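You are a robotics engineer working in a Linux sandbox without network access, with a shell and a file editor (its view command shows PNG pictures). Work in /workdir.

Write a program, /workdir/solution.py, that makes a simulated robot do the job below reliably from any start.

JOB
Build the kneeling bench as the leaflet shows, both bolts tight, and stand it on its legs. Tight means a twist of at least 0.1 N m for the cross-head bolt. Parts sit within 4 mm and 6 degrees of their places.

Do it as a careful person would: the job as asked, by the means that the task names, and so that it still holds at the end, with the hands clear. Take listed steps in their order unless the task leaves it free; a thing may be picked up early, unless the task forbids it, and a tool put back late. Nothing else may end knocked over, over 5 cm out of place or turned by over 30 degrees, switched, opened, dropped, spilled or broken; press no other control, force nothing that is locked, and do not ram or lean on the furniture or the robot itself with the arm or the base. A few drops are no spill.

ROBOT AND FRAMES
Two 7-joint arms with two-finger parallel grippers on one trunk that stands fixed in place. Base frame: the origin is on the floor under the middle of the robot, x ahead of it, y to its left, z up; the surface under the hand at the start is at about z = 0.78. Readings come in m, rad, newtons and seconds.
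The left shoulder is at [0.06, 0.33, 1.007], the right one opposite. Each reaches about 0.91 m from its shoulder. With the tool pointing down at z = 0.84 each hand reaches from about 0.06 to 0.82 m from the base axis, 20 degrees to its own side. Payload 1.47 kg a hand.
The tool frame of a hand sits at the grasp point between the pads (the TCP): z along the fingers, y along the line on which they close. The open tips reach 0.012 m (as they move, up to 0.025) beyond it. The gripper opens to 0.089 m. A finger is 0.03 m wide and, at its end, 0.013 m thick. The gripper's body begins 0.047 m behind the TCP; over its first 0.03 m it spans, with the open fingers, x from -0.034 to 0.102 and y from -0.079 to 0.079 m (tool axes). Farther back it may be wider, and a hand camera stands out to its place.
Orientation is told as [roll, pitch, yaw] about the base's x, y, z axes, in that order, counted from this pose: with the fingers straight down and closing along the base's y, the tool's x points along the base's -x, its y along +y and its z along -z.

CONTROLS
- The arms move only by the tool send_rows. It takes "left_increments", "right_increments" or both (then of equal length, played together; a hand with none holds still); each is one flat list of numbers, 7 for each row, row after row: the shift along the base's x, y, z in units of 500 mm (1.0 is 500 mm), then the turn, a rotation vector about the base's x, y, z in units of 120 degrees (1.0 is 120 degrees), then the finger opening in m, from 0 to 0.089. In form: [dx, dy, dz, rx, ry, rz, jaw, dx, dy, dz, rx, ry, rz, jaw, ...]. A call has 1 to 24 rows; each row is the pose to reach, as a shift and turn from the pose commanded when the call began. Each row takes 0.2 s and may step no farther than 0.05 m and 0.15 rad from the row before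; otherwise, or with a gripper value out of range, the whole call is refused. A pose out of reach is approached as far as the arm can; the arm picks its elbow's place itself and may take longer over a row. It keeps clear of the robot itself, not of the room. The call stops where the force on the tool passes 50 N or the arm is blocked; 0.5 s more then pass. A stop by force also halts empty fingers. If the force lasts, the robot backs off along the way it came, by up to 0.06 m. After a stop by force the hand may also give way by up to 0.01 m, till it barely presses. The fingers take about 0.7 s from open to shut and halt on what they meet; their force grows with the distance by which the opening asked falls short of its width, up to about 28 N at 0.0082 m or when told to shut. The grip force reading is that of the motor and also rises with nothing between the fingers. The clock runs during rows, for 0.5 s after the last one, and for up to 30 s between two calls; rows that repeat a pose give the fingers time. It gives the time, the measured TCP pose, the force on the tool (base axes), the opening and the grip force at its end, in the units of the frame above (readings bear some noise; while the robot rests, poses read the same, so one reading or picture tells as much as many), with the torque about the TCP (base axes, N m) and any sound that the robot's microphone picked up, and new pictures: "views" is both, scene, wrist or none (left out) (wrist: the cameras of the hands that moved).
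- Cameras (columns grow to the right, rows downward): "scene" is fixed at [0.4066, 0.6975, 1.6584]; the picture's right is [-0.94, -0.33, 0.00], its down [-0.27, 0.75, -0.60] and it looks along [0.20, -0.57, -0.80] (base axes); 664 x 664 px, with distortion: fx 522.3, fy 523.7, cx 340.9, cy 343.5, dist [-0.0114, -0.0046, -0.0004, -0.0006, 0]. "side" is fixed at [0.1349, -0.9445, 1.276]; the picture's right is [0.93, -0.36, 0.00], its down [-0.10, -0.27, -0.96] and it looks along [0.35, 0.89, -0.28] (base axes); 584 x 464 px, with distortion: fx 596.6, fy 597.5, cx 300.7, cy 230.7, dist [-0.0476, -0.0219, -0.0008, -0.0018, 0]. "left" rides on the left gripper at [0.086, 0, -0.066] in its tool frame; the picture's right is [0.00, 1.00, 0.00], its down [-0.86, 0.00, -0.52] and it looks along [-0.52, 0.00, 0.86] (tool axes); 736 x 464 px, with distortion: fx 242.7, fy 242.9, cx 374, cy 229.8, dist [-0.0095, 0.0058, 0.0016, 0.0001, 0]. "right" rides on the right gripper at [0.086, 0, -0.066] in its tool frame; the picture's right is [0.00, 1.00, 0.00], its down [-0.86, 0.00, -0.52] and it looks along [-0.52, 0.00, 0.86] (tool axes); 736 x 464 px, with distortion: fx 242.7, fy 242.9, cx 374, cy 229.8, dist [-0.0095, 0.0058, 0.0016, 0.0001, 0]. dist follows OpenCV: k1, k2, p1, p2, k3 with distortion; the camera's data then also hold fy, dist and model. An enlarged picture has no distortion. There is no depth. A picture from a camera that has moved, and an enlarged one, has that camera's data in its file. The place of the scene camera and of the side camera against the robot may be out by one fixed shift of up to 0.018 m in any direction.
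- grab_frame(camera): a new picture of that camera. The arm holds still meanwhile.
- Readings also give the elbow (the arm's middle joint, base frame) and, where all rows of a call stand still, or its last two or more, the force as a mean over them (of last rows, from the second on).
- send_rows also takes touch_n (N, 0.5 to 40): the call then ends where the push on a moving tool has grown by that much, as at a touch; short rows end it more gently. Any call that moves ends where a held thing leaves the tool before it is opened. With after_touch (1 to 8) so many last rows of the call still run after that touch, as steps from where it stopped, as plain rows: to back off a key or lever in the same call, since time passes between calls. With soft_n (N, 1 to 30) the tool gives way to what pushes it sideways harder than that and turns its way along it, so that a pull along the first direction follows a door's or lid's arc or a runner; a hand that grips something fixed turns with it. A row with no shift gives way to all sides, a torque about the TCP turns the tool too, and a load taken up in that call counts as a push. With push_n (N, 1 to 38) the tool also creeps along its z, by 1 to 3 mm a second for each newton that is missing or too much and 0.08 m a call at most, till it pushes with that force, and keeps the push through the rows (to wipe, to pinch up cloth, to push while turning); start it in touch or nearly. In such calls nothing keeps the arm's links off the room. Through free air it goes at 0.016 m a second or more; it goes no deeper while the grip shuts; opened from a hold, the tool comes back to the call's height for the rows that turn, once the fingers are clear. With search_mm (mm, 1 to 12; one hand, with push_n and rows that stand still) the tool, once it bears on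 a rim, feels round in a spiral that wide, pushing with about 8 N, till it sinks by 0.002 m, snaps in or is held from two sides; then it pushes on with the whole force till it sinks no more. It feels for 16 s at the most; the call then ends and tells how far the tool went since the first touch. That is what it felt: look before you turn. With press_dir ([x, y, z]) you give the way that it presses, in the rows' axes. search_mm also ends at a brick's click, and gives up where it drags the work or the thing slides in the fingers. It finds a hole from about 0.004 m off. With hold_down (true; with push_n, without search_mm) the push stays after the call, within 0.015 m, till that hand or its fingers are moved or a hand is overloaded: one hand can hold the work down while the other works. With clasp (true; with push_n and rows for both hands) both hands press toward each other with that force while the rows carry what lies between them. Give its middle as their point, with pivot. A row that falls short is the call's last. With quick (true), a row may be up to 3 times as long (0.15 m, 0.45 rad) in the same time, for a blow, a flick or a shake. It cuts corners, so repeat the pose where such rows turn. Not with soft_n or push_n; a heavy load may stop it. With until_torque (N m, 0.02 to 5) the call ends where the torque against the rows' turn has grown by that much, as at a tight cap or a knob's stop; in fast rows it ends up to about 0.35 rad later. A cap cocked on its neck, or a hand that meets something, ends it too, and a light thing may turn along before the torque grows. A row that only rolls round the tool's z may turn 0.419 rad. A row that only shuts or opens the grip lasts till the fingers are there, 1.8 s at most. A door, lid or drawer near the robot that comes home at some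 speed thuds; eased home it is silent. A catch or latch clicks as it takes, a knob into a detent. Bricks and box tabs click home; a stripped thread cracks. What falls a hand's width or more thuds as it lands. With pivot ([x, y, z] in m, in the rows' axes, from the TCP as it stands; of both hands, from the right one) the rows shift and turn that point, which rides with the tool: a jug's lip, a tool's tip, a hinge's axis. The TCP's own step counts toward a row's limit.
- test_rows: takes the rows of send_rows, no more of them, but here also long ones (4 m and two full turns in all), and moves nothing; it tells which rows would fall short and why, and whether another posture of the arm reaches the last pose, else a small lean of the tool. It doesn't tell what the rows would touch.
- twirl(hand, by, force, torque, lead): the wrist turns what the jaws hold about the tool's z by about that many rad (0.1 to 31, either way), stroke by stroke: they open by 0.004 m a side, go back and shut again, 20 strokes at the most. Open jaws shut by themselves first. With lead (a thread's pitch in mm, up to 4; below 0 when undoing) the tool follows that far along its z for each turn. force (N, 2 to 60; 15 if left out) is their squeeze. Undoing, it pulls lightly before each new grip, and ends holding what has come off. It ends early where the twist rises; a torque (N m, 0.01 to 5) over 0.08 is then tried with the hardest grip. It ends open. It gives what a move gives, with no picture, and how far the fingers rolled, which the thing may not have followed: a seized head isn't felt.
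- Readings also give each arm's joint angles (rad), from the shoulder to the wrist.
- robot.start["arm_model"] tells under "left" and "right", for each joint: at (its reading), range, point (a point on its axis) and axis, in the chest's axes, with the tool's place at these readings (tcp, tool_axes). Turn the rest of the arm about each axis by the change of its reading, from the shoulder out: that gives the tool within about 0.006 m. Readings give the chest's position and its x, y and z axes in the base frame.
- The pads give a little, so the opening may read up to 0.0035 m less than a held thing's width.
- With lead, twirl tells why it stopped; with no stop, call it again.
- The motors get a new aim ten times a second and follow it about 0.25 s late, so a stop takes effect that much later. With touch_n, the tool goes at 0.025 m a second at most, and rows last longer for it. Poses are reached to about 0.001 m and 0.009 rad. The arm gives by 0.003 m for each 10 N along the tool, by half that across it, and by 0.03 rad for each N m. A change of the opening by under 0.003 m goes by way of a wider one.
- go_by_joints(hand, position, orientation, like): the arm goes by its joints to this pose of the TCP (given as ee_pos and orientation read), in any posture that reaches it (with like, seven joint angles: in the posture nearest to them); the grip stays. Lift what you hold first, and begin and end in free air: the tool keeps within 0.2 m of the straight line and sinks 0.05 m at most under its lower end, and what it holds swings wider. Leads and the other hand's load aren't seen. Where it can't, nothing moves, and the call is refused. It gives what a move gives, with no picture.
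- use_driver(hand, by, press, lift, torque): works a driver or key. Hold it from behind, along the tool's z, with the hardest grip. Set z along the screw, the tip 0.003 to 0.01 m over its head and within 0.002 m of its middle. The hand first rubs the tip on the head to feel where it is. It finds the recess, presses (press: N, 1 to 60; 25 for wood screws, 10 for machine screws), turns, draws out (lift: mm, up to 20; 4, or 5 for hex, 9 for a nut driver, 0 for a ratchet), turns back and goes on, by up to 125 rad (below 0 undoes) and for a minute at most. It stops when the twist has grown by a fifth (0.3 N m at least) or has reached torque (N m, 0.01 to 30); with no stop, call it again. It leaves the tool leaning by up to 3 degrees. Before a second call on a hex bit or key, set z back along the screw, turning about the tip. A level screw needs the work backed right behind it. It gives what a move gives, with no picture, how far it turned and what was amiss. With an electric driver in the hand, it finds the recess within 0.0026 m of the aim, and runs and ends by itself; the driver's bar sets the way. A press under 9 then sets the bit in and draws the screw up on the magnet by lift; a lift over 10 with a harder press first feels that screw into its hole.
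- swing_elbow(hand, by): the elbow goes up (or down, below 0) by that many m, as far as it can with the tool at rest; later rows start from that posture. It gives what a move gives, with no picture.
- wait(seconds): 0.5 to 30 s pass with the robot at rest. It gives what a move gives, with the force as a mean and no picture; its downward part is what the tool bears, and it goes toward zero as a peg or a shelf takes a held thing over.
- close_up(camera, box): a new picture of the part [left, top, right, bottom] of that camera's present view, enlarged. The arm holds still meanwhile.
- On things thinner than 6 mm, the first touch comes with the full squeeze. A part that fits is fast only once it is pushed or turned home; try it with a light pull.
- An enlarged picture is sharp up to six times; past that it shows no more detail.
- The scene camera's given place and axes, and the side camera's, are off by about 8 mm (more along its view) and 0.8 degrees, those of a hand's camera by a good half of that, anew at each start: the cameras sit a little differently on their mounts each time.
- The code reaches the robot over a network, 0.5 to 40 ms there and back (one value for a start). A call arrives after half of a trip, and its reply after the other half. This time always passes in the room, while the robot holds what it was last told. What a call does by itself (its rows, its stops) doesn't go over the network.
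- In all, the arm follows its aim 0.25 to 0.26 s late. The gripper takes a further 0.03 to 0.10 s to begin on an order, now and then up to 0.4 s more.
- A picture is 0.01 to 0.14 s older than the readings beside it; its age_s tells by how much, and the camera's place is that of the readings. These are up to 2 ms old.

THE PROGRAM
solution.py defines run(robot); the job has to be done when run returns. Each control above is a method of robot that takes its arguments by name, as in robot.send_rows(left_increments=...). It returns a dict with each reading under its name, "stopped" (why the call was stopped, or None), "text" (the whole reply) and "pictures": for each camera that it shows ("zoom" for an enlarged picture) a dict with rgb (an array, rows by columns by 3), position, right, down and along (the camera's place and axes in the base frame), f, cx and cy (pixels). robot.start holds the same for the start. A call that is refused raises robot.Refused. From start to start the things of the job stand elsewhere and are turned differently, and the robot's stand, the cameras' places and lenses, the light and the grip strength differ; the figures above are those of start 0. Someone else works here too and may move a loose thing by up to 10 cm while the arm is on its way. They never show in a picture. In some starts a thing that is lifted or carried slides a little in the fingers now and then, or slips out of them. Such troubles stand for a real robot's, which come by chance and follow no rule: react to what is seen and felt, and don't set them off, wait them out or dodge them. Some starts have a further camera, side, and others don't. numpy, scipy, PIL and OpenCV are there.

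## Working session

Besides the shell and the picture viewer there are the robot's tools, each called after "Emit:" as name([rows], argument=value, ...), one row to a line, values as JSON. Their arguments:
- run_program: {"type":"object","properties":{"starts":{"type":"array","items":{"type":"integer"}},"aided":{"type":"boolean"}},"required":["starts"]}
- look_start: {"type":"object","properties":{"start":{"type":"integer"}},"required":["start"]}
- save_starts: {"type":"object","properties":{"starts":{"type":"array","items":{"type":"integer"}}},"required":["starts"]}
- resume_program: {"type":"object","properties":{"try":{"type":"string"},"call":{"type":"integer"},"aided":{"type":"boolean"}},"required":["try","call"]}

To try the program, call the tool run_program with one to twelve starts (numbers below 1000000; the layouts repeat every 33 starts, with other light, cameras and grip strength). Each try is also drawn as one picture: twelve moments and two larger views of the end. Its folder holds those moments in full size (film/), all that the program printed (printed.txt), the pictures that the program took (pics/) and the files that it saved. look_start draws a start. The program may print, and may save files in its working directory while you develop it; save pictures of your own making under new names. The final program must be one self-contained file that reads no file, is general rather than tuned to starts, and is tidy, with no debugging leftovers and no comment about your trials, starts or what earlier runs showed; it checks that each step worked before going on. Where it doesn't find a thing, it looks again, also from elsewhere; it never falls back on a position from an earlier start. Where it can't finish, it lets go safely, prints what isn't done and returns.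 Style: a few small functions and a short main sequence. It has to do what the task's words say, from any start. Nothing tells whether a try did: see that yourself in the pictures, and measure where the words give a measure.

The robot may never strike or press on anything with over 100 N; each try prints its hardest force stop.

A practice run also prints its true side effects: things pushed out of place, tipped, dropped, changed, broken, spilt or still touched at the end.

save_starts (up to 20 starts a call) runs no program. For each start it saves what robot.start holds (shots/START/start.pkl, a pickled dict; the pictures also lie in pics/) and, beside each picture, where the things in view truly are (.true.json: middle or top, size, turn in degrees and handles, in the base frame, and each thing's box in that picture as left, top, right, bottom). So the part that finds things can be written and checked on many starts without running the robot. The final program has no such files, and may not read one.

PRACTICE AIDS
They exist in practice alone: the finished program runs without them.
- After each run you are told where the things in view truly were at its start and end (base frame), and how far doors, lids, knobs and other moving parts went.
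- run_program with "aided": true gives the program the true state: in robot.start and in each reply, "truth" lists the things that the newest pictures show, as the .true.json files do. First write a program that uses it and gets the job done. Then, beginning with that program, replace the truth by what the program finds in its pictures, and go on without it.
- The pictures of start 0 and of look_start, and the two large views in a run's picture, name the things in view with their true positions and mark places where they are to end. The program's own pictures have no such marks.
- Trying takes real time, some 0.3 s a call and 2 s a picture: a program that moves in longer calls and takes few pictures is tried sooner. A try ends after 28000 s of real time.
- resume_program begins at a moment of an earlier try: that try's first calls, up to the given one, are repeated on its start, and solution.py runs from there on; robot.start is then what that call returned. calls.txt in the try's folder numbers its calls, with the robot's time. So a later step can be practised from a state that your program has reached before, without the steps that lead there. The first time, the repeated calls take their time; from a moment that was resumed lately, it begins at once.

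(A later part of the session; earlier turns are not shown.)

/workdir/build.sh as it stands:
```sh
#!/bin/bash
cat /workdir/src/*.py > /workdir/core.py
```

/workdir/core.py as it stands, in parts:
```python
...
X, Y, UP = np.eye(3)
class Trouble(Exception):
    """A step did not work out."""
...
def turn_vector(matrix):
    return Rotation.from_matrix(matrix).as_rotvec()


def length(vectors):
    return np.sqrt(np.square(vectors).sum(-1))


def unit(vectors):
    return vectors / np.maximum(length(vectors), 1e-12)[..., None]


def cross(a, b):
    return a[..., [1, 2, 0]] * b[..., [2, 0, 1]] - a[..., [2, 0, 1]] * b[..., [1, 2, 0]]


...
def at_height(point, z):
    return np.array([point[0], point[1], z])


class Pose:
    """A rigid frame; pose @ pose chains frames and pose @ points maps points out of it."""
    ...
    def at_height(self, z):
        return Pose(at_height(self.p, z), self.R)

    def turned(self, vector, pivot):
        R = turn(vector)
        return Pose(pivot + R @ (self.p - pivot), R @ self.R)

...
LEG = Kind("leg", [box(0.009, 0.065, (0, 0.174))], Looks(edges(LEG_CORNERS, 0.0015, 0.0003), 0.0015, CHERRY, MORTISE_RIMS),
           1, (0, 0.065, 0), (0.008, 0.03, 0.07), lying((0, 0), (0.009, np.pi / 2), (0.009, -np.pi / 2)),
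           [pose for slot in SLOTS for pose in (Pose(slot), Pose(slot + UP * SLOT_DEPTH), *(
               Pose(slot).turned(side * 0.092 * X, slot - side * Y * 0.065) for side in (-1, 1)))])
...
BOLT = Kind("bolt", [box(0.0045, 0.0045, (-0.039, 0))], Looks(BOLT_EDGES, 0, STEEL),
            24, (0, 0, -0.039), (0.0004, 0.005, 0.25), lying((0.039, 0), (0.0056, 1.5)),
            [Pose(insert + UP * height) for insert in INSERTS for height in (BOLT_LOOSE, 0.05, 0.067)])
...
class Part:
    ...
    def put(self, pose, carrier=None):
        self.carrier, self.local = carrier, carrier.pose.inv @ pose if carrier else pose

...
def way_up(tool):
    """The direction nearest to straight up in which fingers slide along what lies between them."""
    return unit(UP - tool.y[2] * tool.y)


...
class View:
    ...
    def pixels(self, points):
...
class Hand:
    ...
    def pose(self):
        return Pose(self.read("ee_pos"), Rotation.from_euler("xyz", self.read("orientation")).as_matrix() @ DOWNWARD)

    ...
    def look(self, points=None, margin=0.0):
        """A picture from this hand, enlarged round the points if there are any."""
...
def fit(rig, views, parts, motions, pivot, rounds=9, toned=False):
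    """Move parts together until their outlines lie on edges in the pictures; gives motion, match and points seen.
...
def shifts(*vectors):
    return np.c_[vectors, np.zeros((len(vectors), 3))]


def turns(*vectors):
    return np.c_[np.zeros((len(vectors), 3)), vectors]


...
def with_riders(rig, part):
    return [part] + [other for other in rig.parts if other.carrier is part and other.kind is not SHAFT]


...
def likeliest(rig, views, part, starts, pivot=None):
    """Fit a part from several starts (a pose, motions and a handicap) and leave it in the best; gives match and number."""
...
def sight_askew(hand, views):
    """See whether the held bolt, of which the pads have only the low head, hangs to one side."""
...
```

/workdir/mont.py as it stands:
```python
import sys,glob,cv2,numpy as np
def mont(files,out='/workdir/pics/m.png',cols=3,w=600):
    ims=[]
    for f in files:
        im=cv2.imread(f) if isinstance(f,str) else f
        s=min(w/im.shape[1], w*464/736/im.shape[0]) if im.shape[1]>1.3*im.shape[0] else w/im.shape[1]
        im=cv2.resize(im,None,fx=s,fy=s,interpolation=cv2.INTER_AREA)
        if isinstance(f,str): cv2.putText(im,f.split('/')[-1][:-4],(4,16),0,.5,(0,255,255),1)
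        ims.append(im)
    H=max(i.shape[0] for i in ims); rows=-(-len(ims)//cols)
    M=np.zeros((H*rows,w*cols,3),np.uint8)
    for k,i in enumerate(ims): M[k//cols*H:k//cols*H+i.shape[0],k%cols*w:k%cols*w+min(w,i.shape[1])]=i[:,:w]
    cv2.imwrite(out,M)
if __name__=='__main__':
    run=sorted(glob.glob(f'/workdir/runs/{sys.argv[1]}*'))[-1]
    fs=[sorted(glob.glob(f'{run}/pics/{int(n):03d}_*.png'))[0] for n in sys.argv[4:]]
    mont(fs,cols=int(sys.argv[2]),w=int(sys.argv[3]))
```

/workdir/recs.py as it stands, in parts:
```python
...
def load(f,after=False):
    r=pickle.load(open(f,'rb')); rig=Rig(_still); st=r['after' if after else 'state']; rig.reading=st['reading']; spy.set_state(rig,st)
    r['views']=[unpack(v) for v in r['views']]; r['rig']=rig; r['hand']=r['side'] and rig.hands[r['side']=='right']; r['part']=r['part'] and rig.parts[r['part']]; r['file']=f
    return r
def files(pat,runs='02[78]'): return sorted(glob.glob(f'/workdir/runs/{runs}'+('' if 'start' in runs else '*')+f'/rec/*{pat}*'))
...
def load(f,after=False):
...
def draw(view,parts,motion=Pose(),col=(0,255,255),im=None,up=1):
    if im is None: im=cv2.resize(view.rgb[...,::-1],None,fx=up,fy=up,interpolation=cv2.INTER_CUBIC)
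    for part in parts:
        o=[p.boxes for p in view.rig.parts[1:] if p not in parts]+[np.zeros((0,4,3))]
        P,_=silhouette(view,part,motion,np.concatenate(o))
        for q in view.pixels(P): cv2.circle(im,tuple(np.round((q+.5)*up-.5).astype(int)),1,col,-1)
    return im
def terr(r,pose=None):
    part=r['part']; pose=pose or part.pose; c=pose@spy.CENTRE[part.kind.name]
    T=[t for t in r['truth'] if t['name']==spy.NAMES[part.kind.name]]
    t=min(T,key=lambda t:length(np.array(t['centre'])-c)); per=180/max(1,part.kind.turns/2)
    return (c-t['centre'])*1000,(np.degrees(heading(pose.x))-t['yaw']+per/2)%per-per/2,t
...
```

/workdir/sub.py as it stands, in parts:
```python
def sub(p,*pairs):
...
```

```bash
cd /workdir; cat t_sl.py | cut -c1-250; sed -n '/^469 824.4/,/^491 851.5 SCREW/p' runs/051_start217/log.txt | cut -c1-220
```

```text
from recs import *
import sys
kind=sys.argv[1]; n=0; bad=0
for f in files('held_'+kind,'04[3-8]')+files('held_'+kind,'050'):
    r=load(f); p=r['part']; h=r['hand']
    try: e0,_,t=terr(r)
    except ValueError: continue
    tilt0=np.degrees(np.arccos(min(1,p.pose.z[2])))
    T=h.pose; R=np.array([unit(at_height(T.x,0)),T.y,UP])
    spy.set_state(r['rig'],pickle.load(open(f,'rb'))['after']); p2=r['rig'].parts[pickle.load(open(f,'rb'))['part']]; r['part']=p2
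    e1,_,_=terr(r); tilt1=np.degrees(np.arccos(min(1,p2.pose.z[2]))); n+=1
    if length(e0)>float(sys.argv[2]) or length(e1)>float(sys.argv[2]) or abs(tilt0-t['tilt'])>2.2 or abs(tilt1-t['tilt'])>2.2:
        print(f.split('/')[-3][2:],f.split('/')[-1][:3],'true-belief',(-R@e0).round(0),'left',(-R@e1).round(0),f'tilt {tilt0:.0f}>{tilt1:.0f} true',t['tilt'],f'lean {np.arccos(min(1,-T.z[2])):.2f}')
print(n)
469 824.4 #62 held driver moved 2.4 err [-0.8  0.4  0.3] yaw -119.6/-55.0 tilt 0.5/0 q [0.45, 0.54] max 0.7 
473 836.3 #63 stays seat moved 0.0 err [-0.5  0.5  0. ] yaw 41.2/-139.0 tilt 0.0/0 q [0.51, 0.52] max 0.52 
475 836.3 #64 held driver moved 0.0 err [ 0.2 -0.6 -0.2] yaw 60.0/125.0 tilt 0.1/1 q [0.64, 0.64] max 0.66 
477 840.8      r {'touch_n': 3} [0.4122, -0.3682, 0.9875] F [0.2, 0.2, 0.2] M [0.05, 0.0, -0.06] jaw 0.0278 stopped in row 11 (right hand): touch; the commanded pose no
478 841.7 feel right [ 0.4126 -0.3684  1.0185] lean 0.69 roll 0.7 q7 -0.8 jaw 0.0278
488 847.0 #65 bit driver moved 9.0 err [ 1.3  2.2 -2.7] yaw 59.8/120.0 tilt 0.4/3 q [0.49] max 0.49 
488 847.0 SCREW from err [0.3 1.3 0. ] yaw -48.9/58.0 tilt 0.0/0 err [ 1.3  2.2 -2.7] yaw 59.8/120.0 tilt 0.4/3
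490 851.5 STROKE 0.8 False miss [-1.  -0.1] over bar 0.5 aim [ 0.3933 -0.3857  0.8375] tip [100.   -0.7 124.3] lean 0.702 F [-2.1 -0.2  7.2] M [-0.06  0.28 -0.01]
490 851.5 screw right bolt [ 0.396  -0.3847  0.988 ] lean 0.70 roll 0.2 q7 -0.2 jaw 0.0267
491 851.5 SCREW False err [0.3 1.3 0. ] yaw -48.9/15.0 tilt 0.0/0 err [ 1.9  0.5 -2.5] yaw 14.1/75.0 tilt 0.4/4
```

```bash
cd /workdir; export OMP_NUM_THREADS=1; sed -i "s/files('held_'+kind,'050')/files('held_'+kind,'05[01]')/" t_sl.py; (timeout 200 python t_sl.py driver 3.5 | tail -50) & (timeout 200 python t_sl.py bolt 2.5 > /tmp/b.txt; ) ; wait; echo BOLT; tail -40 /tmp/b.txt; grep -h "close_on .* driver" runs/04[3-8]*/log.txt runs/05[01]*/log.txt | grep -o "lean [0-9.]*" | sort | uniq -c
```

```text
8_start143 051 true-belief [2. 0. 4.] left [2. 0. 3.] tilt 0>2 true 9 lean 0.18
8_start143 053 true-belief [-6.  0. -0.] left [1. 0. 1.] tilt 0>6 true 3 lean 0.07
8_start143 054 true-belief [1. 0. 1.] left [-3.  0. -9.] tilt 0>6 true 10 lean 0.18
8_start146 051 true-belief [0. 0. 5.] left [4. 0. 8.] tilt 0>4 true 2 lean 0.07
8_start146 052 true-belief [4. 1. 9.] left [ 0.  1. -1.] tilt 4>1 true 2 lean 0.07
8_start146 054 true-belief [-1.  1. -1.] left [-1.  1. -1.] tilt 0>0 true 3 lean 0.09
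8_start146 056 true-belief [-2.  0. -0.] left [0. 0. 0.] tilt 1>4 true 1 lean 0.04
8_start146 057 true-belief [ 0.  0. -0.] left [ 0.  0. -0.] tilt 0>0 true 4 lean 0.12
8_start3 049 true-belief [-0.  0. -1.] left [4. 0. 8.] tilt 0>5 true 1 lean 0.01
8_start3 051 true-belief [3. 0. 8.] left [3. 0. 8.] tilt 0>0 true 5 lean 0.09
8_start3 052 true-belief [ 3. -0.  8.] left [ 3. -0.  8.] tilt 0>0 true 5 lean 0.09
8_start3 054 true-belief [4. 0. 8.] left [4. 0. 8.] tilt 0>0 true 5 lean 0.09
8_start3 057 true-belief [-0. -0.  7.] left [-2. -0. -4.] tilt 0>2 true 3 lean 0.05
8_start3 059 true-belief [-2. -0. -0.] left [-2. -0. -4.] tilt 1>2 true 1 lean 0.01
8_start3 061 true-belief [-3.  0. -5.] left [-2.  0. -4.] tilt 0>1 true 2 lean 0.04
8_start3 064 true-belief [-1.  1.  4.] left [1. 1. 3.] tilt 0>2 true 2 lean 0.05
8_start3 066 true-belief [-1.  0.  0.] left [2. 0. 3.] tilt 0>3 true 1 lean 0.04
8_start3 067 true-belief [2. 0. 3.] left [2. 0. 3.] tilt 0>0 true 3 lean 0.08
8_start85 040 true-belief [-6. -0.  0.] left [ 4. -0.  3.] tilt 0>9 true 1 lean 0.70
8_start85 042 true-belief [ 5. -1.  3.] left [ 3. -1.  3.] tilt 0>4 true 10 lean 0.54
8_start85 044 true-belief [-2. -0.  0.] left [ 3. -0.  2.] tilt 0>3 true 1 lean 0.70
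8_start85 046 true-belief [3. 0. 2.] left [2. 0. 2.] tilt 0>2 true 4 lean 0.65
0_start169 057 true-belief [ 5. -0.  3.] left [-1. -0. -5.] tilt 0>8 true 1 lean 0.01
0_start169 060 true-belief [-0. -1.  0.] left [ 2. -1.  0.] tilt 0>5 true 7 lean 0.13
0_start169 062 true-belief [ 1.  0. -1.] left [ 1.  0. -0.] tilt 1>3 true 4 lean 0.02
0_start169 074 true-belief [-1. -1. -0.] left [-2. -1. -7.] tilt 1>1 true 1 lean 0.04
0_start169 075 true-belief [-2. -0. -6.] left [-0. -0. -3.] tilt 0>3 true 1 lean 0.02
0_start173 054 true-belief [-5.  1.  1.] left [1. 1. 1.] tilt 0>5 true 3 lean 0.06
0_start182 053 true-belief [-0. -0.  1.] left [-1. -0.  0.] tilt 0>2 true 3 lean 0.05
1_start199 053 true-belief [-4. -0.  0.] left [-5. -0.  0.] tilt 0>0 true 4 lean 0.01
1_start199 055 true-belief [-4. -0.  0.] left [-3. -0.  1.] tilt 0>0 true 3 lean 0.01
1_start199 058 true-belief [-4.  1.  1.] left [-2.  1. -2.] tilt 0>0 true 3 lean 0.01
1_start217 067 true-belief [-3. -0.  3.] left [-2. -0. -0.] tilt 0>1 true 4 lean 0.70
1_start217 069 true-belief [0. 1. 1.] left [-1.  1.  0.] tilt 0>0 true 3 lean 0.65
1_start217 071 true-belief [-0. -1. -0.] left [-2. -1. -1.] tilt 0>0 true 5 lean 0.65
1_start217 074 true-belief [ 4.  1. -8.] left [1. 1. 1.] tilt 0>0 true 9 lean 0.59
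1_start217 077 true-belief [ 1.  1. -1.] left [-1.  1. -0.] tilt 0>1 true 9 lean 0.59
1_start217 080 true-belief [-1.  1. -1.] left [-2.  1. -1.] tilt 0>0 true 9 lean 0.60
1_start217 083 true-belief [-1.  1. -2.] left [-1.  1. -1.] tilt 0>1 true 9 lean 0.59
1_start217 086 true-belief [-1.  1. -1.] left [-1.  1. -1.] tilt 0>0 true 8 lean 0.59
1_start217 089 true-belief [-0.  2. -1.] left [-1.  2. -0.] tilt 0>0 true 9 lean 0.59
1_start217 090 true-belief [-1.  2. -0.] left [-1.  2. -0.] tilt 0>0 true 9 lean 0.59
1_start217 091 true-belief [ 0.  0. -3.] left [-0.  0. -0.] tilt 0>1 true 9 lean 0.59
1_start217 093 true-belief [-0.  0. -1.] left [-0.  0. -0.] tilt 0>0 true 8 lean 0.58
1_start217 095 true-belief [ 0.  1. -0.] left [-1.  1. -0.] tilt 0>0 true 8 lean 0.58
1_start217 098 true-belief [ 0.  0. -1.] left [-1.  0.  0.] tilt 0>0 true 7 lean 0.56
1_start217 100 true-belief [4. 1. 0.] left [1. 1. 2.] tilt 1>0 true 4 lean 0.48
1_start217 102 true-belief [ 1.  0. -3.] left [1. 0. 0.] tilt 0>1 true 5 lean 0.48
1_start217 105 true-belief [ 6.  1. -4.] left [3. 1. 5.] tilt 0>1 true 3 lean 0.43
261
BOLT
5_start3 028 true-belief [ 0.  0. -0.] left [0. 0. 1.] tilt 0>0 true 3 lean 0.00
5_start3 030 true-belief [0. 0. 0.] left [0. 0. 0.] tilt 0>0 true 4 lean 0.00
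8_start137 038 true-belief [ 0.  1. -0.] left [ 0.  1. -0.] tilt 0>0 true 3 lean 0.45
8_start3 037 true-belief [1. 0. 0.] left [1. 0. 3.] tilt 86>86 true 85 lean 0.50
8_start3 039 true-belief [ 2. -1. -1.] left [ 2. -1. -1.] tilt 0>0 true 1 lean 1.00
0_start169 042 true-belief [-2. -1. -1.] left [-2. -1. -3.] tilt 0>0 true 1 lean 0.00
1_start198 042 true-belief [-1.  0.  7.] left [-1.  0.  2.] tilt 0>0 true 0 lean 0.00
1_start198 044 true-belief [-0.  1. 14.] left [ 6.  1. 13.] tilt 0>19 true 1 lean 0.01
1_start198 045 true-belief [-1. -0. 15.] left [ 2.  2. 13.] tilt 0>9 true 11 lean 0.32
1_start198 047 true-belief [-0.  1. 13.] left [-0. -1. 13.] tilt 0>5 true 18 lean 0.45
1_start198 055 true-belief [-1. -0. -1.] left [-2. -1. -0.] tilt 86>80 true 82 lean 0.23
1_start198 058 true-belief [1. 1. 0.] left [1. 2. 3.] tilt 86>86 true 85 lean 0.50
1_start198 060 true-belief [2. 2. 1.] left [ 2.  0. -0.] tilt 0>4 true 6 lean 1.01
1_start210 038 true-belief [-1. -0. -0.] left [-1. -3. -1.] tilt 0>9 true 0 lean 0.30
1_start210 040 true-belief [-2. -4. -2.] left [-6. -5. -5.] tilt 0>9 true 9 lean 0.34
1_start210 041 true-belief [-8. -5. -2.] left [-8. -4. -2.] tilt 0>2 true 21 lean 0.27
1_start210 043 true-belief [-9. -4. -3.] left [-14.  -5.  -6.] tilt 0>12 true 20 lean 0.24
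1_start215 041 true-belief [-1. -0. 19.] left [ 8.  1. 18.] tilt 0>21 true 0 lean 0.00
1_start215 042 true-belief [ 1. -0. 22.] left [ 1.  1. 22.] tilt 0>4 true 24 lean 0.37
1_start215 044 true-belief [ 2.  1. 21.] left [ 2.  1. 21.] tilt 0>0 true 24 lean 0.39
132
     14 lean 0.00
     12 lean 0.01
      1 lean 0.69
      5 lean 0.70
```

```bash
cd /workdir; export OMP_NUM_THREADS=1; cat sub.py; cat > t_b.py <<'EOF'
from recs import *
import sys,itertools
from multiprocessing import Pool
def one(f):
    r=load(f); p=r['part']; h=r['hand']
    try: e0,_,t=terr(r)
    except ValueError: return
    V=list(r['views']); it=itertools.cycle(V[:2]); h.look=lambda *a,**k: next(it)
    tilt0=np.degrees(np.arccos(min(1,p.pose.z[2]))); T=h.pose; R=np.array([unit(at_height(T.x,0)),T.y,UP]); s=''
    try: sight_held(h)
    except Trouble: s='TROUBLE'
    e1,_,_=terr(r); tilt1=np.degrees(np.arccos(min(1,p.pose.z[2])))
    if length(e0)>2 or length(e1)>2 or abs(tilt0-t['tilt'])>2.2 or abs(tilt1-t['tilt'])>2.2 or s:
        return ' '.join(map(str,(f.split('/')[-3][1:],f.split('/')[-1][:3],'before',(-R@e0).round(0),'left',(-R@e1).round(0),f'tilt {tilt0:.0f}>{tilt1:.0f} true',t['tilt'],f'lean {np.arccos(min(1,-T.z[2])):.2f}',s)))
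if __name__=='__main__':
    F=[f for pat in sys.argv[2:] for f in files('held_'+sys.argv[1],pat)]
    with Pool(2) as P:
        for l in P.imap(one,F):
            if l: print(l)
    print(len(F))
EOF
python - <<'EOF'
from sub import sub
sub('b','(0.0004, 0.005, 0.25)','(0.0004, 0.022, 0.25)')
sub('f',('def sight_askew','def seat_stays'),'''def sight_askew(hand, views):
    """See whether the held bolt, of which the pads have only the low head, hangs to one side."""
    bolt, side = hand.held, hand.pose.y
    play = shifts(side * 0.0006)
    (_, straight, _), (motion, match, _) = (fit(hand.rig, views, [bolt], motions, bolt.pose.p, toned=True)
                                            for motions in (play, np.r_[turns(cross(side, bolt.pose.z) * 0.04), play]))
    print(round(straight,2),round(match,2),np.degrees(length(turn_vector(motion.R))).round(1),end='; ') if match>straight+0.02 else 0
    if match > straight + 0.04:
        bolt.put(bolt.pose.turned(turn_vector(motion.R), bolt.pose.p), hand)


def sight_held(hand):
    """See whether the held part has slid or turned between the pads."""
    part, tool = hand.held, hand.pose
    (across, down, pitch), before, pads, up = part.kind.slip, part.pose, tool @ (0.012 * UP), way_up(tool)
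    views = [hand.look(), hand.look([part.lead + up * down, before @ np.multiply(part.kind.lead, (1, -1, 1))], 0.04)]
    play = np.r_[shifts(tool.y * 0.002), turns(tool.x * 0.015, tool.z * 0.015)]
    step = min(pitch, 0.007 / length(part.lead - pads))
    slips = np.r_[shifts(up * down, cross(tool.y, up) * across), turns(tool.y * step), play / 3]
    doubt = 0.09 if part.kind is LEG or part.kind is BOLT else 0.02  # these two show little of their pitch
    starts = [(before, play, 0), (before, np.r_[slips[:1], play / 2], 0.03)]
    starts += [(before.turned(tool.y * k * step, pads), slips, doubt) for k in range(-int(pitch / step), int(pitch / step) + 1)]
    match, slid = likeliest(hand.rig, views, part, starts, pads)
    motion = part.pose @ before.inv if slid else Pose()
    shift, swing = motion @ pads - pads, turn_vector(motion.R) @ tool.y
    part.put(before.turned(tool.y * swing, pads) + (shift - (shift @ tool.y) * tool.y), hand)
    if match < 0.38:
        part.lost = True
        raise Trouble(f"the {part.kind.name} has turned in the fingers")
    if part.kind is BOLT:
        sight_askew(hand, views)


''')
EOF
./build.sh; time python t_b.py bolt '04[5-8]' '05[01]'
```

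```text
def sub(p,*pairs):
    p='/workdir/src/'+[f for f in __import__('os').listdir('/workdir/src') if f.startswith(p)][0]
    s=open(p).read()
    for a,b in zip(pairs[::2],pairs[1::2]):
        if isinstance(a,tuple):
            i=s.index(a[0]); j=s.index(a[1],i) if a[1] else len(s); s=s[:i]+b+s[j:]
        else:
            assert s.count(a)==1,(p,a,s.count(a)); s=s.replace(a,b)
    open(p,'w').write(s)
0.4 0.48 3.6; 0.48 0.51 2.0; 0.45 0.49 2.8; 0.47 0.49 1.4; 0.28 0.3 3.6; 0.45 0.47 1.7; 0.36 0.43 5.7; 0.4 0.42 2.7; 0.43 0.51 3.6; 0.51 0.53 1.7; 0.49 0.53 1.9; 0.43 0.47 3.0; 0.47 0.5 2.0; 0.25 0.28 5.8; 0.5 0.52 1.8; 45_start3 028 before [ 0.  0. -0.] left [ 0. -1. -0.] tilt 0>4 true 3 lean 0.00 
45_start3 030 before [0. 0. 0.] left [ 0. -1.  0.] tilt 0>4 true 4 lean 0.00 
48_start133 032 before [-1. -0. -1.] left [-1. -0. -2.] tilt 0>0 true 1 lean 0.01 
48_start133 038 before [-1.  1. -1.] left [-1.  1. -2.] tilt 0>0 true 2 lean 0.15 
48_start137 038 before [ 0.  1. -0.] left [ 0. -0. -0.] tilt 0>3 true 3 lean 0.45 
48_start3 037 before [1. 0. 0.] left [1. 0. 3.] tilt 86>86 true 85 lean 0.50 
48_start3 039 before [ 2. -1. -1.] left [ 2. -1. -1.] tilt 0>0 true 1 lean 1.00 
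50_start169 042 before [-2. -1. -1.] left [-2. -1. -2.] tilt 0>0 true 1 lean 0.00 
50_start173 034 before [1. 1. 0.] left [1. 1. 2.] tilt 0>0 true 0 lean 0.01 
51_start198 042 before [-1.  0.  7.] left [ 4.  0. 12.] tilt 0>11 true 0 lean 0.00 
51_start198 044 before [-0.  1. 14.] left [ 9.  1. 20.] tilt 0>26 true 1 lean 0.01 
51_start198 045 before [-1. -0. 15.] left [ 1. -0. 13.] tilt 0>7 true 11 lean 0.32 
51_start198 047 before [-0.  1. 13.] left [-0.  1. 13.] tilt 0>0 true 18 lean 0.45 
51_start198 055 before [-1. -0. -1.] left [-2. -0. -1.] tilt 86>80 true 82 lean 0.23 
51_start198 058 before [1. 1. 0.] left [1. 1. 3.] tilt 86>86 true 85 lean 0.50 
51_start198 060 before [2. 2. 1.] left [2. 2. 1.] tilt 0>0 true 6 lean 1.01 
51_start210 040 before [-2. -4. -2.] left [-2. -2. -2.] tilt 0>6 true 9 lean 0.34 
51_start210 041 before [-8. -5. -2.] left [-8. -5. -2.] tilt 0>0 true 21 lean 0.27 
51_start210 043 before [-9. -4. -3.] left [-9. -4. -2.] tilt 0>0 true 20 lean 0.24 
51_start215 041 before [-1. -0. 19.] left [ 7. -0. 17.] tilt 0>19 true 0 lean 0.00 
51_start215 042 before [ 1. -0. 22.] left [ 1. -0. 22.] tilt 0>0 true 24 lean 0.37 
51_start215 044 before [ 2.  1. 21.] left [ 2.  1. 21.] tilt 0>0 true 24 lean 0.39 
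132
real	0m34.659s
user	1m6.884s
sys	0m0.895s
```

```bash
cd /workdir; export OMP_NUM_THREADS=1; cat > t_x.py <<'EOF'
from recs import *
from mont import mont
ims=[]
for run,n in (('051_start198',42),('051_start198',44),('051_start215',41)):
    f=glob.glob(f'/workdir/runs/{run}/rec/{n:03d}_*')[0]; r=load(f); p=r['part']; h=r['hand']; e,_,t=terr(r); before=p.pose
    print(run,n,e,t['tilt'],h.opening)
    for k in (0,1):
        v=r['views'][k]; p.put(before+(-e/1000),h)
        up=3 if k==0 else 1
        im=draw(v,[p],up=up)
        if k==0:
            c=(v.pixels(p.pose.p)*up).astype(int); im=im[max(0,c[1]-232):c[1]+232,c[0]-368:c[0]+368]
        ims.append(im)
    for dz in (0,4,8,12,16,20,24):
        p.put(before+UP*dz/1000,h)
        print(dz,[np.round(fit(r['rig'],r['views'][:2],[p],shifts(UP*.001,h.pose.y*.001),p.pose.p,toned=tn)[1:],2) for tn in (False,True)])
mont(ims,cols=2,w=736)
EOF
python t_x.py
```

```text
051_start198 42 [ 0.58 -0.   -7.4 ] 0 0.0107
0 [array([  0.52, 128.  ]), array([  0.34, 124.  ])]
4 [array([  0.61, 110.  ]), array([  0.49, 107.  ])]
8 [array([  0.62, 109.  ]), array([  0.49, 110.  ])]
12 [array([  0.59, 107.  ]), array([  0.39, 105.  ])]
16 [array([ 0.61, 90.  ]), array([ 0.33, 92.  ])]
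20 [array([ 0.6, 88. ]), array([ 0.33, 88.  ])]
24 [array([ 0.6, 88. ]), array([ 0.33, 88.  ])]
051_start198 44 [  0.22   0.44 -14.17] 1 0.0102
0 [array([  0.46, 120.  ]), array([  0.26, 116.  ])]
4 [array([  0.44, 101.  ]), array([  0.27, 116.  ])]
8 [array([ 0.49, 99.  ]), array([  0.33, 101.  ])]
12 [array([ 0.74, 86.  ]), array([ 0.42, 94.  ])]
16 [array([ 0.75, 86.  ]), array([ 0.47, 88.  ])]
20 [array([ 0.63, 84.  ]), array([ 0.42, 86.  ])]
24 [array([ 0.65, 86.  ]), array([ 0.45, 86.  ])]
051_start215 41 [  1.28  -0.17 -18.8 ] 0 0.0104
0 [array([  0.48, 120.  ]), array([  0.25, 110.  ])]
4 [array([  0.51, 124.  ]), array([  0.2, 124. ])]
8 [array([  0.5, 120. ]), array([  0.27, 114.  ])]
12 [array([  0.57, 104.  ]), array([  0.38, 104.  ])]
16 [array([  0.57, 104.  ]), array([  0.37, 104.  ])]
20 [array([ 0.61, 88.  ]), array([ 0.44, 90.  ])]
24 [array([ 0.6, 88. ]), array([ 0.42, 90.  ])]
```

View /workdir/pics/m.png

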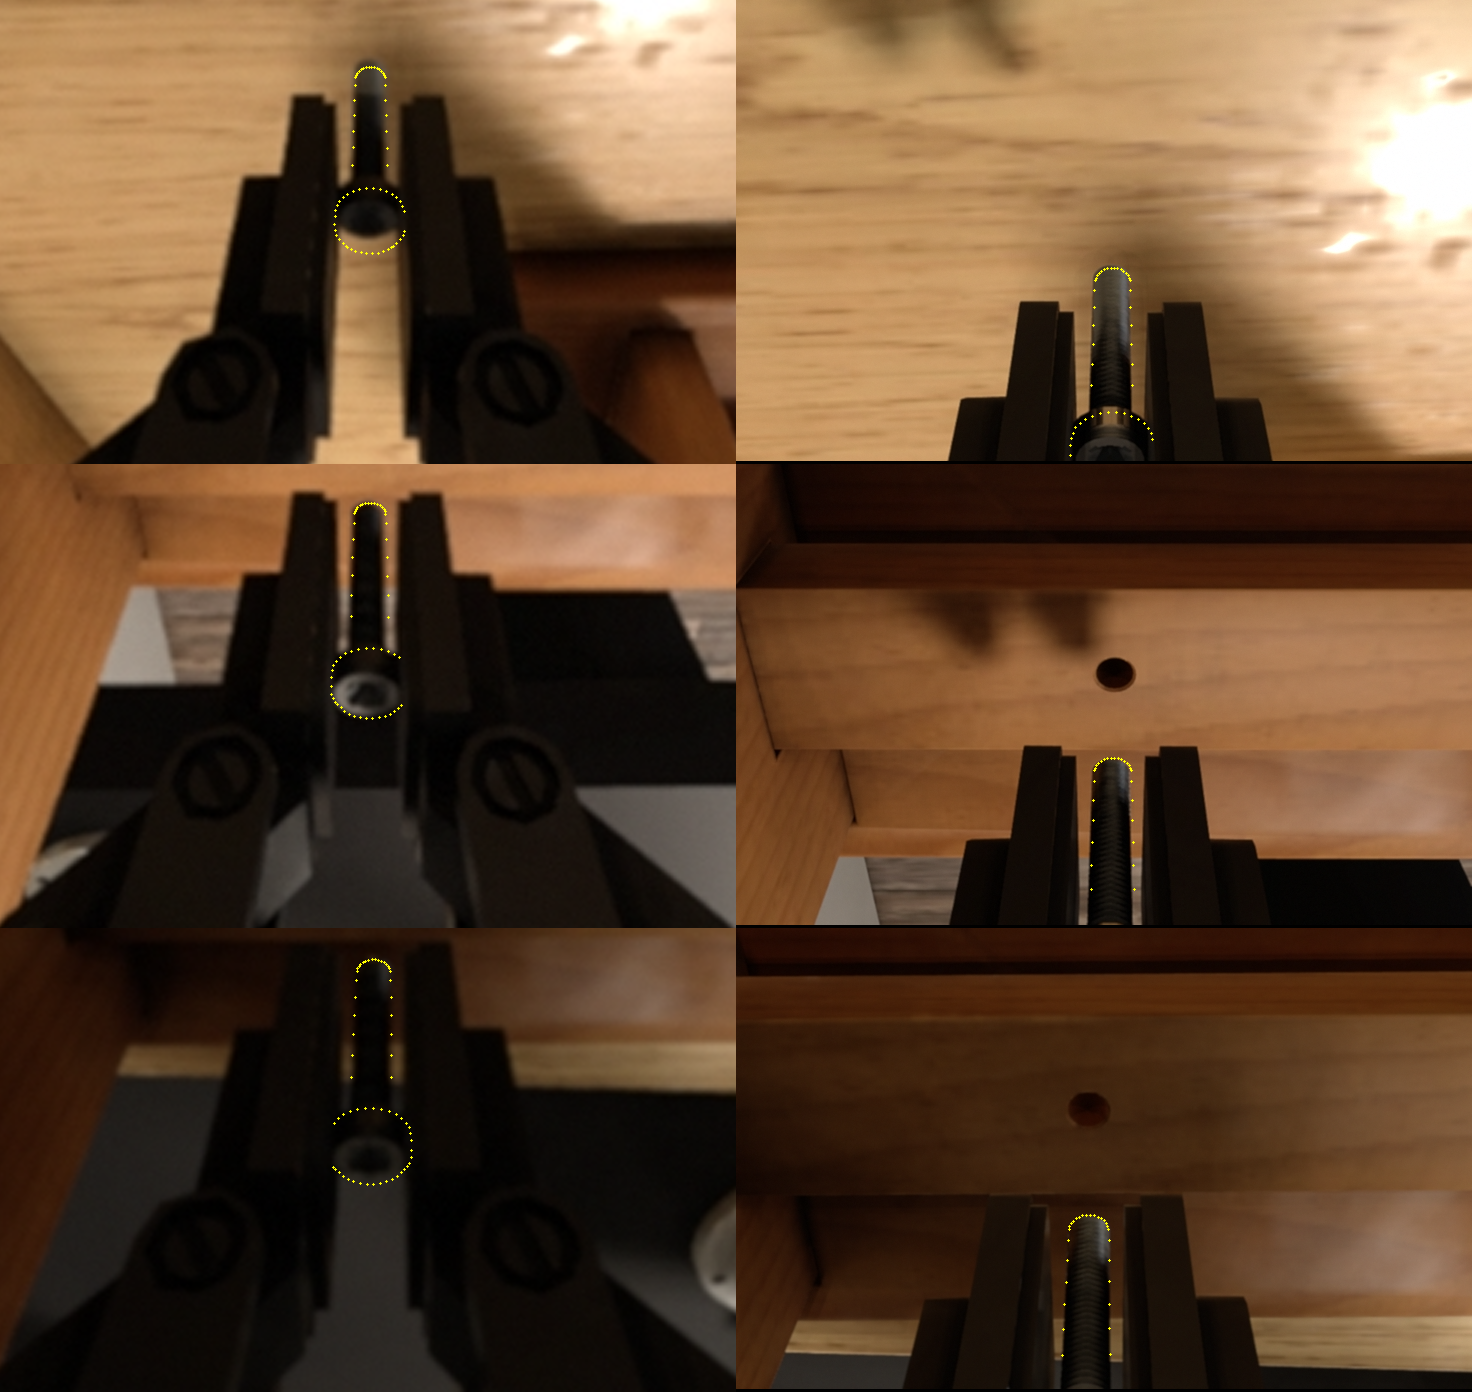

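```bash
cd /workdir; export OMP_NUM_THREADS=1; python - <<'EOF'
from sub import sub
sub('e','def likeliest(rig, views, part, starts, pivot=None):','def likeliest(rig, views, part, starts, pivot=None, toned=False):',
 '''        motion, match, count = fit(rig, views, with_riders(rig, part), motions, part.middle if pivot is None else pivot)
''','''        centre = part.middle if pivot is None else pivot
        motion, match, count = fit(rig, views, with_riders(rig, part), motions, centre, toned=toned)
''')
sub('f','''    print(round(straight,2),round(match,2),np.degrees(length(turn_vector(motion.R))).round(1),end='; ') if match>straight+0.02 else 0
''','','starts, pads)','starts, pads, toned=part.kind is BOLT)','    if match < 0.38:','    hand.q=match\n    if match < (0.25 if part.kind is BOLT else 0.38):')
EOF
sed -i "s/f'lean {np.arccos(min(1,-T.z\[2\])):.2f}',s)/f'lean {np.arccos(min(1,-T.z[2])):.2f}',round(h.q,2),s)/; s/abs(tilt1-t\['tilt'\])>2.2 or s:/abs(tilt1-t['tilt'])>2.2 or s or h.q<.36:/" t_b.py
./build.sh; time python t_b.py bolt '04[5-8]' '05[01]'
```

```text
45_start3 028 before [ 0.  0. -0.] left [ 0. -1. -0.] tilt 0>4 true 3 lean 0.00 0.5 
45_start3 030 before [0. 0. 0.] left [ 0. -1.  0.] tilt 0>4 true 4 lean 0.00 0.46 
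48_start137 038 before [ 0.  1. -0.] left [ 0. -0. -0.] tilt 0>3 true 3 lean 0.45 0.49 
48_start3 039 before [ 2. -1. -1.] left [ 2. -1. -2.] tilt 0>0 true 1 lean 1.00 0.36 
50_start169 042 before [-2. -1. -1.] left [-2. -1. -3.] tilt 0>0 true 1 lean 0.00 0.48 
51_start198 038 before [-1.  0.  0.] left [-1.  0. -2.] tilt 0>0 true 1 lean 0.00 0.43 
51_start198 042 before [-1.  0.  7.] left [-1.  0.  1.] tilt 0>0 true 0 lean 0.00 0.49 
51_start198 044 before [-0.  1. 14.] left [ 6.  1. 13.] tilt 0>18 true 1 lean 0.01 0.46 
51_start198 045 before [-1. -0. 15.] left [ 1. -0. 13.] tilt 0>7 true 11 lean 0.32 0.5 
51_start198 047 before [-0.  1. 13.] left [-0.  1. 13.] tilt 0>0 true 18 lean 0.45 0.48 
51_start198 053 before [-0.  1.  0.] left [ -0.   1. -10.] tilt 86>86 true 85 lean 0.23 0.39 
51_start198 055 before [-1. -0. -1.] left [-1. -0. -1.] tilt 86>86 true 82 lean 0.23 0.35 
51_start198 060 before [2. 2. 1.] left [ 2.  2. -1.] tilt 0>0 true 6 lean 1.01 0.36 
51_start210 040 before [-2. -4. -2.] left [11. -4.  4.] tilt 0>28 true 9 lean 0.34 0.55 
51_start210 041 before [-8. -5. -2.] left [ 5. -5. -1.] tilt 0>31 true 21 lean 0.27 0.51 
51_start210 043 before [-9. -4. -3.] left [ 4. -4. -1.] tilt 0>30 true 20 lean 0.24 0.49 
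51_start215 041 before [-1. -0. 19.] left [ 6. -0. 13.] tilt 0>16 true 0 lean 0.00 0.45 
51_start215 042 before [ 1. -0. 22.] left [ 1. -0. 22.] tilt 0>0 true 24 lean 0.37 0.46 
51_start215 044 before [ 2.  1. 21.] left [ 2.  1. 21.] tilt 0>0 true 24 lean 0.39 0.39 
132
real	0m35.845s
user	1m9.137s
sys	0m1.054s
```

```bash
cd /workdir; export OMP_NUM_THREADS=1; python - <<'EOF'
from sub import sub
sub('b','(0.0004, 0.022, 0.25)','(0.0004, 0.022, 0.005)')
EOF
./build.sh; time python t_b.py bolt '04[5-8]' '05[01]'
```

```text
45_start3 028 before [ 0.  0. -0.] left [ 0. -1. -0.] tilt 0>4 true 3 lean 0.00 0.5 
45_start3 030 before [0. 0. 0.] left [ 0. -1.  0.] tilt 0>4 true 4 lean 0.00 0.46 
48_start137 038 before [ 0.  1. -0.] left [ 0. -0. -0.] tilt 0>3 true 3 lean 0.45 0.49 
48_start3 039 before [ 2. -1. -1.] left [ 2. -1. -2.] tilt 0>0 true 1 lean 1.00 0.36 
50_start169 042 before [-2. -1. -1.] left [-2. -1. -3.] tilt 0>0 true 1 lean 0.00 0.48 
51_start198 038 before [-1.  0.  0.] left [-1.  0. -2.] tilt 0>0 true 1 lean 0.00 0.43 
51_start198 042 before [-1.  0.  7.] left [-1.  0.  1.] tilt 0>0 true 0 lean 0.00 0.49 
51_start198 044 before [-0.  1. 14.] left [-0.  1. 26.] tilt 0>0 true 1 lean 0.01 0.33 
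51_start198 045 before [-1. -0. 15.] left [-1. -0. 15.] tilt 0>0 true 11 lean 0.32 0.37 
51_start198 047 before [-0.  1. 13.] left [-0.  1. 13.] tilt 0>0 true 18 lean 0.45 0.48 
51_start198 053 before [-0.  1.  0.] left [ -0.   1. -10.] tilt 86>86 true 85 lean 0.23 0.39 
51_start198 055 before [-1. -0. -1.] left [-1. -0. -1.] tilt 86>86 true 82 lean 0.23 0.35 
51_start198 060 before [2. 2. 1.] left [ 2.  2. -1.] tilt 0>0 true 6 lean 1.01 0.36 
51_start210 040 before [-2. -4. -2.] left [-2. -2. -2.] tilt 0>6 true 9 lean 0.34 0.34 
51_start210 041 before [-8. -5. -2.] left [-8. -5. -4.] tilt 0>0 true 21 lean 0.27 0.41 
51_start210 043 before [-9. -4. -3.] left [-9. -4. -3.] tilt 0>0 true 20 lean 0.24 0.38 
51_start215 041 before [-1. -0. 19.] left [-1. -0. 19.] tilt 0>0 true 0 lean 0.00 0.23 TROUBLE
51_start215 042 before [ 1. -0. 22.] left [ 1. -0. 22.] tilt 0>0 true 24 lean 0.37 0.46 
51_start215 044 before [ 2.  1. 21.] left [ 2.  1. 21.] tilt 0>0 true 24 lean 0.39 0.39 
132
real	0m38.132s
user	1m13.353s
sys	0m1.285s
```

```bash
cd /workdir; export OMP_NUM_THREADS=1; python - <<'EOF'
from sub import sub
sub('b','(0.0004, 0.022, 0.005)','None')
sub('f',('def sight_askew','def seat_stays'),'''def sight_held_bolt(hand):
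    """See how far the pads have squeezed the held bolt's head inward, and whether the bolt hangs to one side."""
    rig, bolt, before, tool = hand.rig, hand.held, hand.held.pose, hand.pose
    views = [hand.look(), hand.look([bolt.lead, before.p - 0.025 * tool.z], 0.015)]
    play = shifts(tool.y * 0.0006, tool.z * 0.001)
    starts = [(before, play[:1], 0)] + [(before + -slide * tool.z, play, 0.05) for slide in np.arange(-0.006, 0.025, 0.003)]
    straight, _ = likeliest(rig, views, bolt, starts, toned=True)
    askew = np.r_[turns(cross(tool.y, before.z) * 0.04), play[:1]]
    motion, match, _ = fit(rig, views, [bolt], askew, bolt.pose.p, toned=True)
    hand.q=match
    swing, slide = turn_vector(motion.R) * (match > straight + 0.04), (bolt.pose.p - before.p) @ tool.z
    bolt.put(before.turned(swing, before.p) + slide * tool.z, hand)


def sight_held(hand):
    """See whether the held part has slid down or turned between the pads."""
    part, tool = hand.held, hand.pose
    if part.kind is BOLT:
        return sight_held_bolt(hand)
    views = [hand.look(), hand.look(part.pose @ [part.kind.lead, np.multiply(part.kind.lead, (1, -1, 1))], 0.04)]
    (across, down, pitch), before, pads, up = part.kind.slip, part.pose, tool @ (0.012 * UP), way_up(tool)
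    play = np.r_[shifts(tool.y * 0.002), turns(tool.x * 0.015, tool.z * 0.015)]
    step = min(pitch, 0.007 / length(part.lead - pads))
    slips = np.r_[shifts(up * down, cross(tool.y, up) * across), turns(tool.y * step), play / 3]
    doubt = 0.09 if part.kind is LEG else 0.02  # a leg shows little of its pitch
    starts = [(before, play, 0), (before, np.r_[slips[:1], play / 2], 0.03)]
    starts += [(before.turned(tool.y * k * step, pads), slips, doubt) for k in range(-int(pitch / step), int(pitch / step) + 1)]
    match, slid = likeliest(hand.rig, views, part, starts, pads)
    motion = part.pose @ before.inv if slid else Pose()
    shift, swing = motion @ pads - pads, turn_vector(motion.R) @ tool.y
    part.put(before.turned(tool.y * swing, pads) + (shift - (shift @ tool.y) * tool.y), hand)
    hand.q=match
    if match < 0.38:
        part.lost = True
        raise Trouble(f"the {part.kind.name} has turned in the fingers")


''')
EOF
./build.sh; time python t_b.py bolt '04[5-8]' '05[01]'
```

```text
45_start3 028 before [ 0.  0. -0.] left [ 0. -1. -0.] tilt 0>4 true 3 lean 0.00 0.51 
45_start3 030 before [0. 0. 0.] left [ 0. -1.  0.] tilt 0>4 true 4 lean 0.00 0.48 
48_start137 038 before [ 0.  1. -0.] left [ 0. -0. -0.] tilt 0>3 true 3 lean 0.45 0.49 
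48_start3 039 before [ 2. -1. -1.] left [ 1. -1. -2.] tilt 0>0 true 1 lean 1.00 0.35 
50_start169 042 before [-2. -1. -1.] left [-2. -1. -1.] tilt 0>0 true 1 lean 0.00 0.44 
51_start198 042 before [-1.  0.  7.] left [-1.  0.  1.] tilt 0>0 true 0 lean 0.00 0.5 
51_start198 044 before [-0.  1. 14.] left [-0.  1. -1.] tilt 0>0 true 1 lean 0.01 0.47 
51_start198 045 before [-1. -0. 15.] left [ 3. -0.  1.] tilt 0>0 true 11 lean 0.32 0.51 
51_start198 047 before [-0.  1. 13.] left [-0.  1. 13.] tilt 0>0 true 18 lean 0.45 0.47 
51_start198 053 before [-0.  1.  0.] left [ -3.   1. -12.] tilt 86>86 true 85 lean 0.23 0.39 
51_start198 055 before [-1. -0. -1.] left [-1. -0. -1.] tilt 86>86 true 82 lean 0.23 0.35 
51_start198 060 before [2. 2. 1.] left [ 0.  2. -1.] tilt 0>0 true 6 lean 1.01 0.35 
51_start210 040 before [-2. -4. -2.] left [-2. -2. -2.] tilt 0>6 true 9 lean 0.34 0.46 
51_start210 041 before [-8. -5. -2.] left [-8. -5. -2.] tilt 0>0 true 21 lean 0.27 0.36 
51_start210 043 before [-9. -4. -3.] left [-9. -4. -3.] tilt 0>0 true 20 lean 0.24 0.34 
51_start215 041 before [-1. -0. 19.] left [-1. -0. -1.] tilt 0>0 true 0 lean 0.00 0.44 
51_start215 042 before [ 1. -0. 22.] left [ 1. -2. 22.] tilt 0>3 true 24 lean 0.37 0.47 
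51_start215 044 before [ 2.  1. 21.] left [ 2.  1. 21.] tilt 0>0 true 24 lean 0.39 0.39 
132
real	0m49.095s
user	1m35.341s
sys	0m0.959s
```

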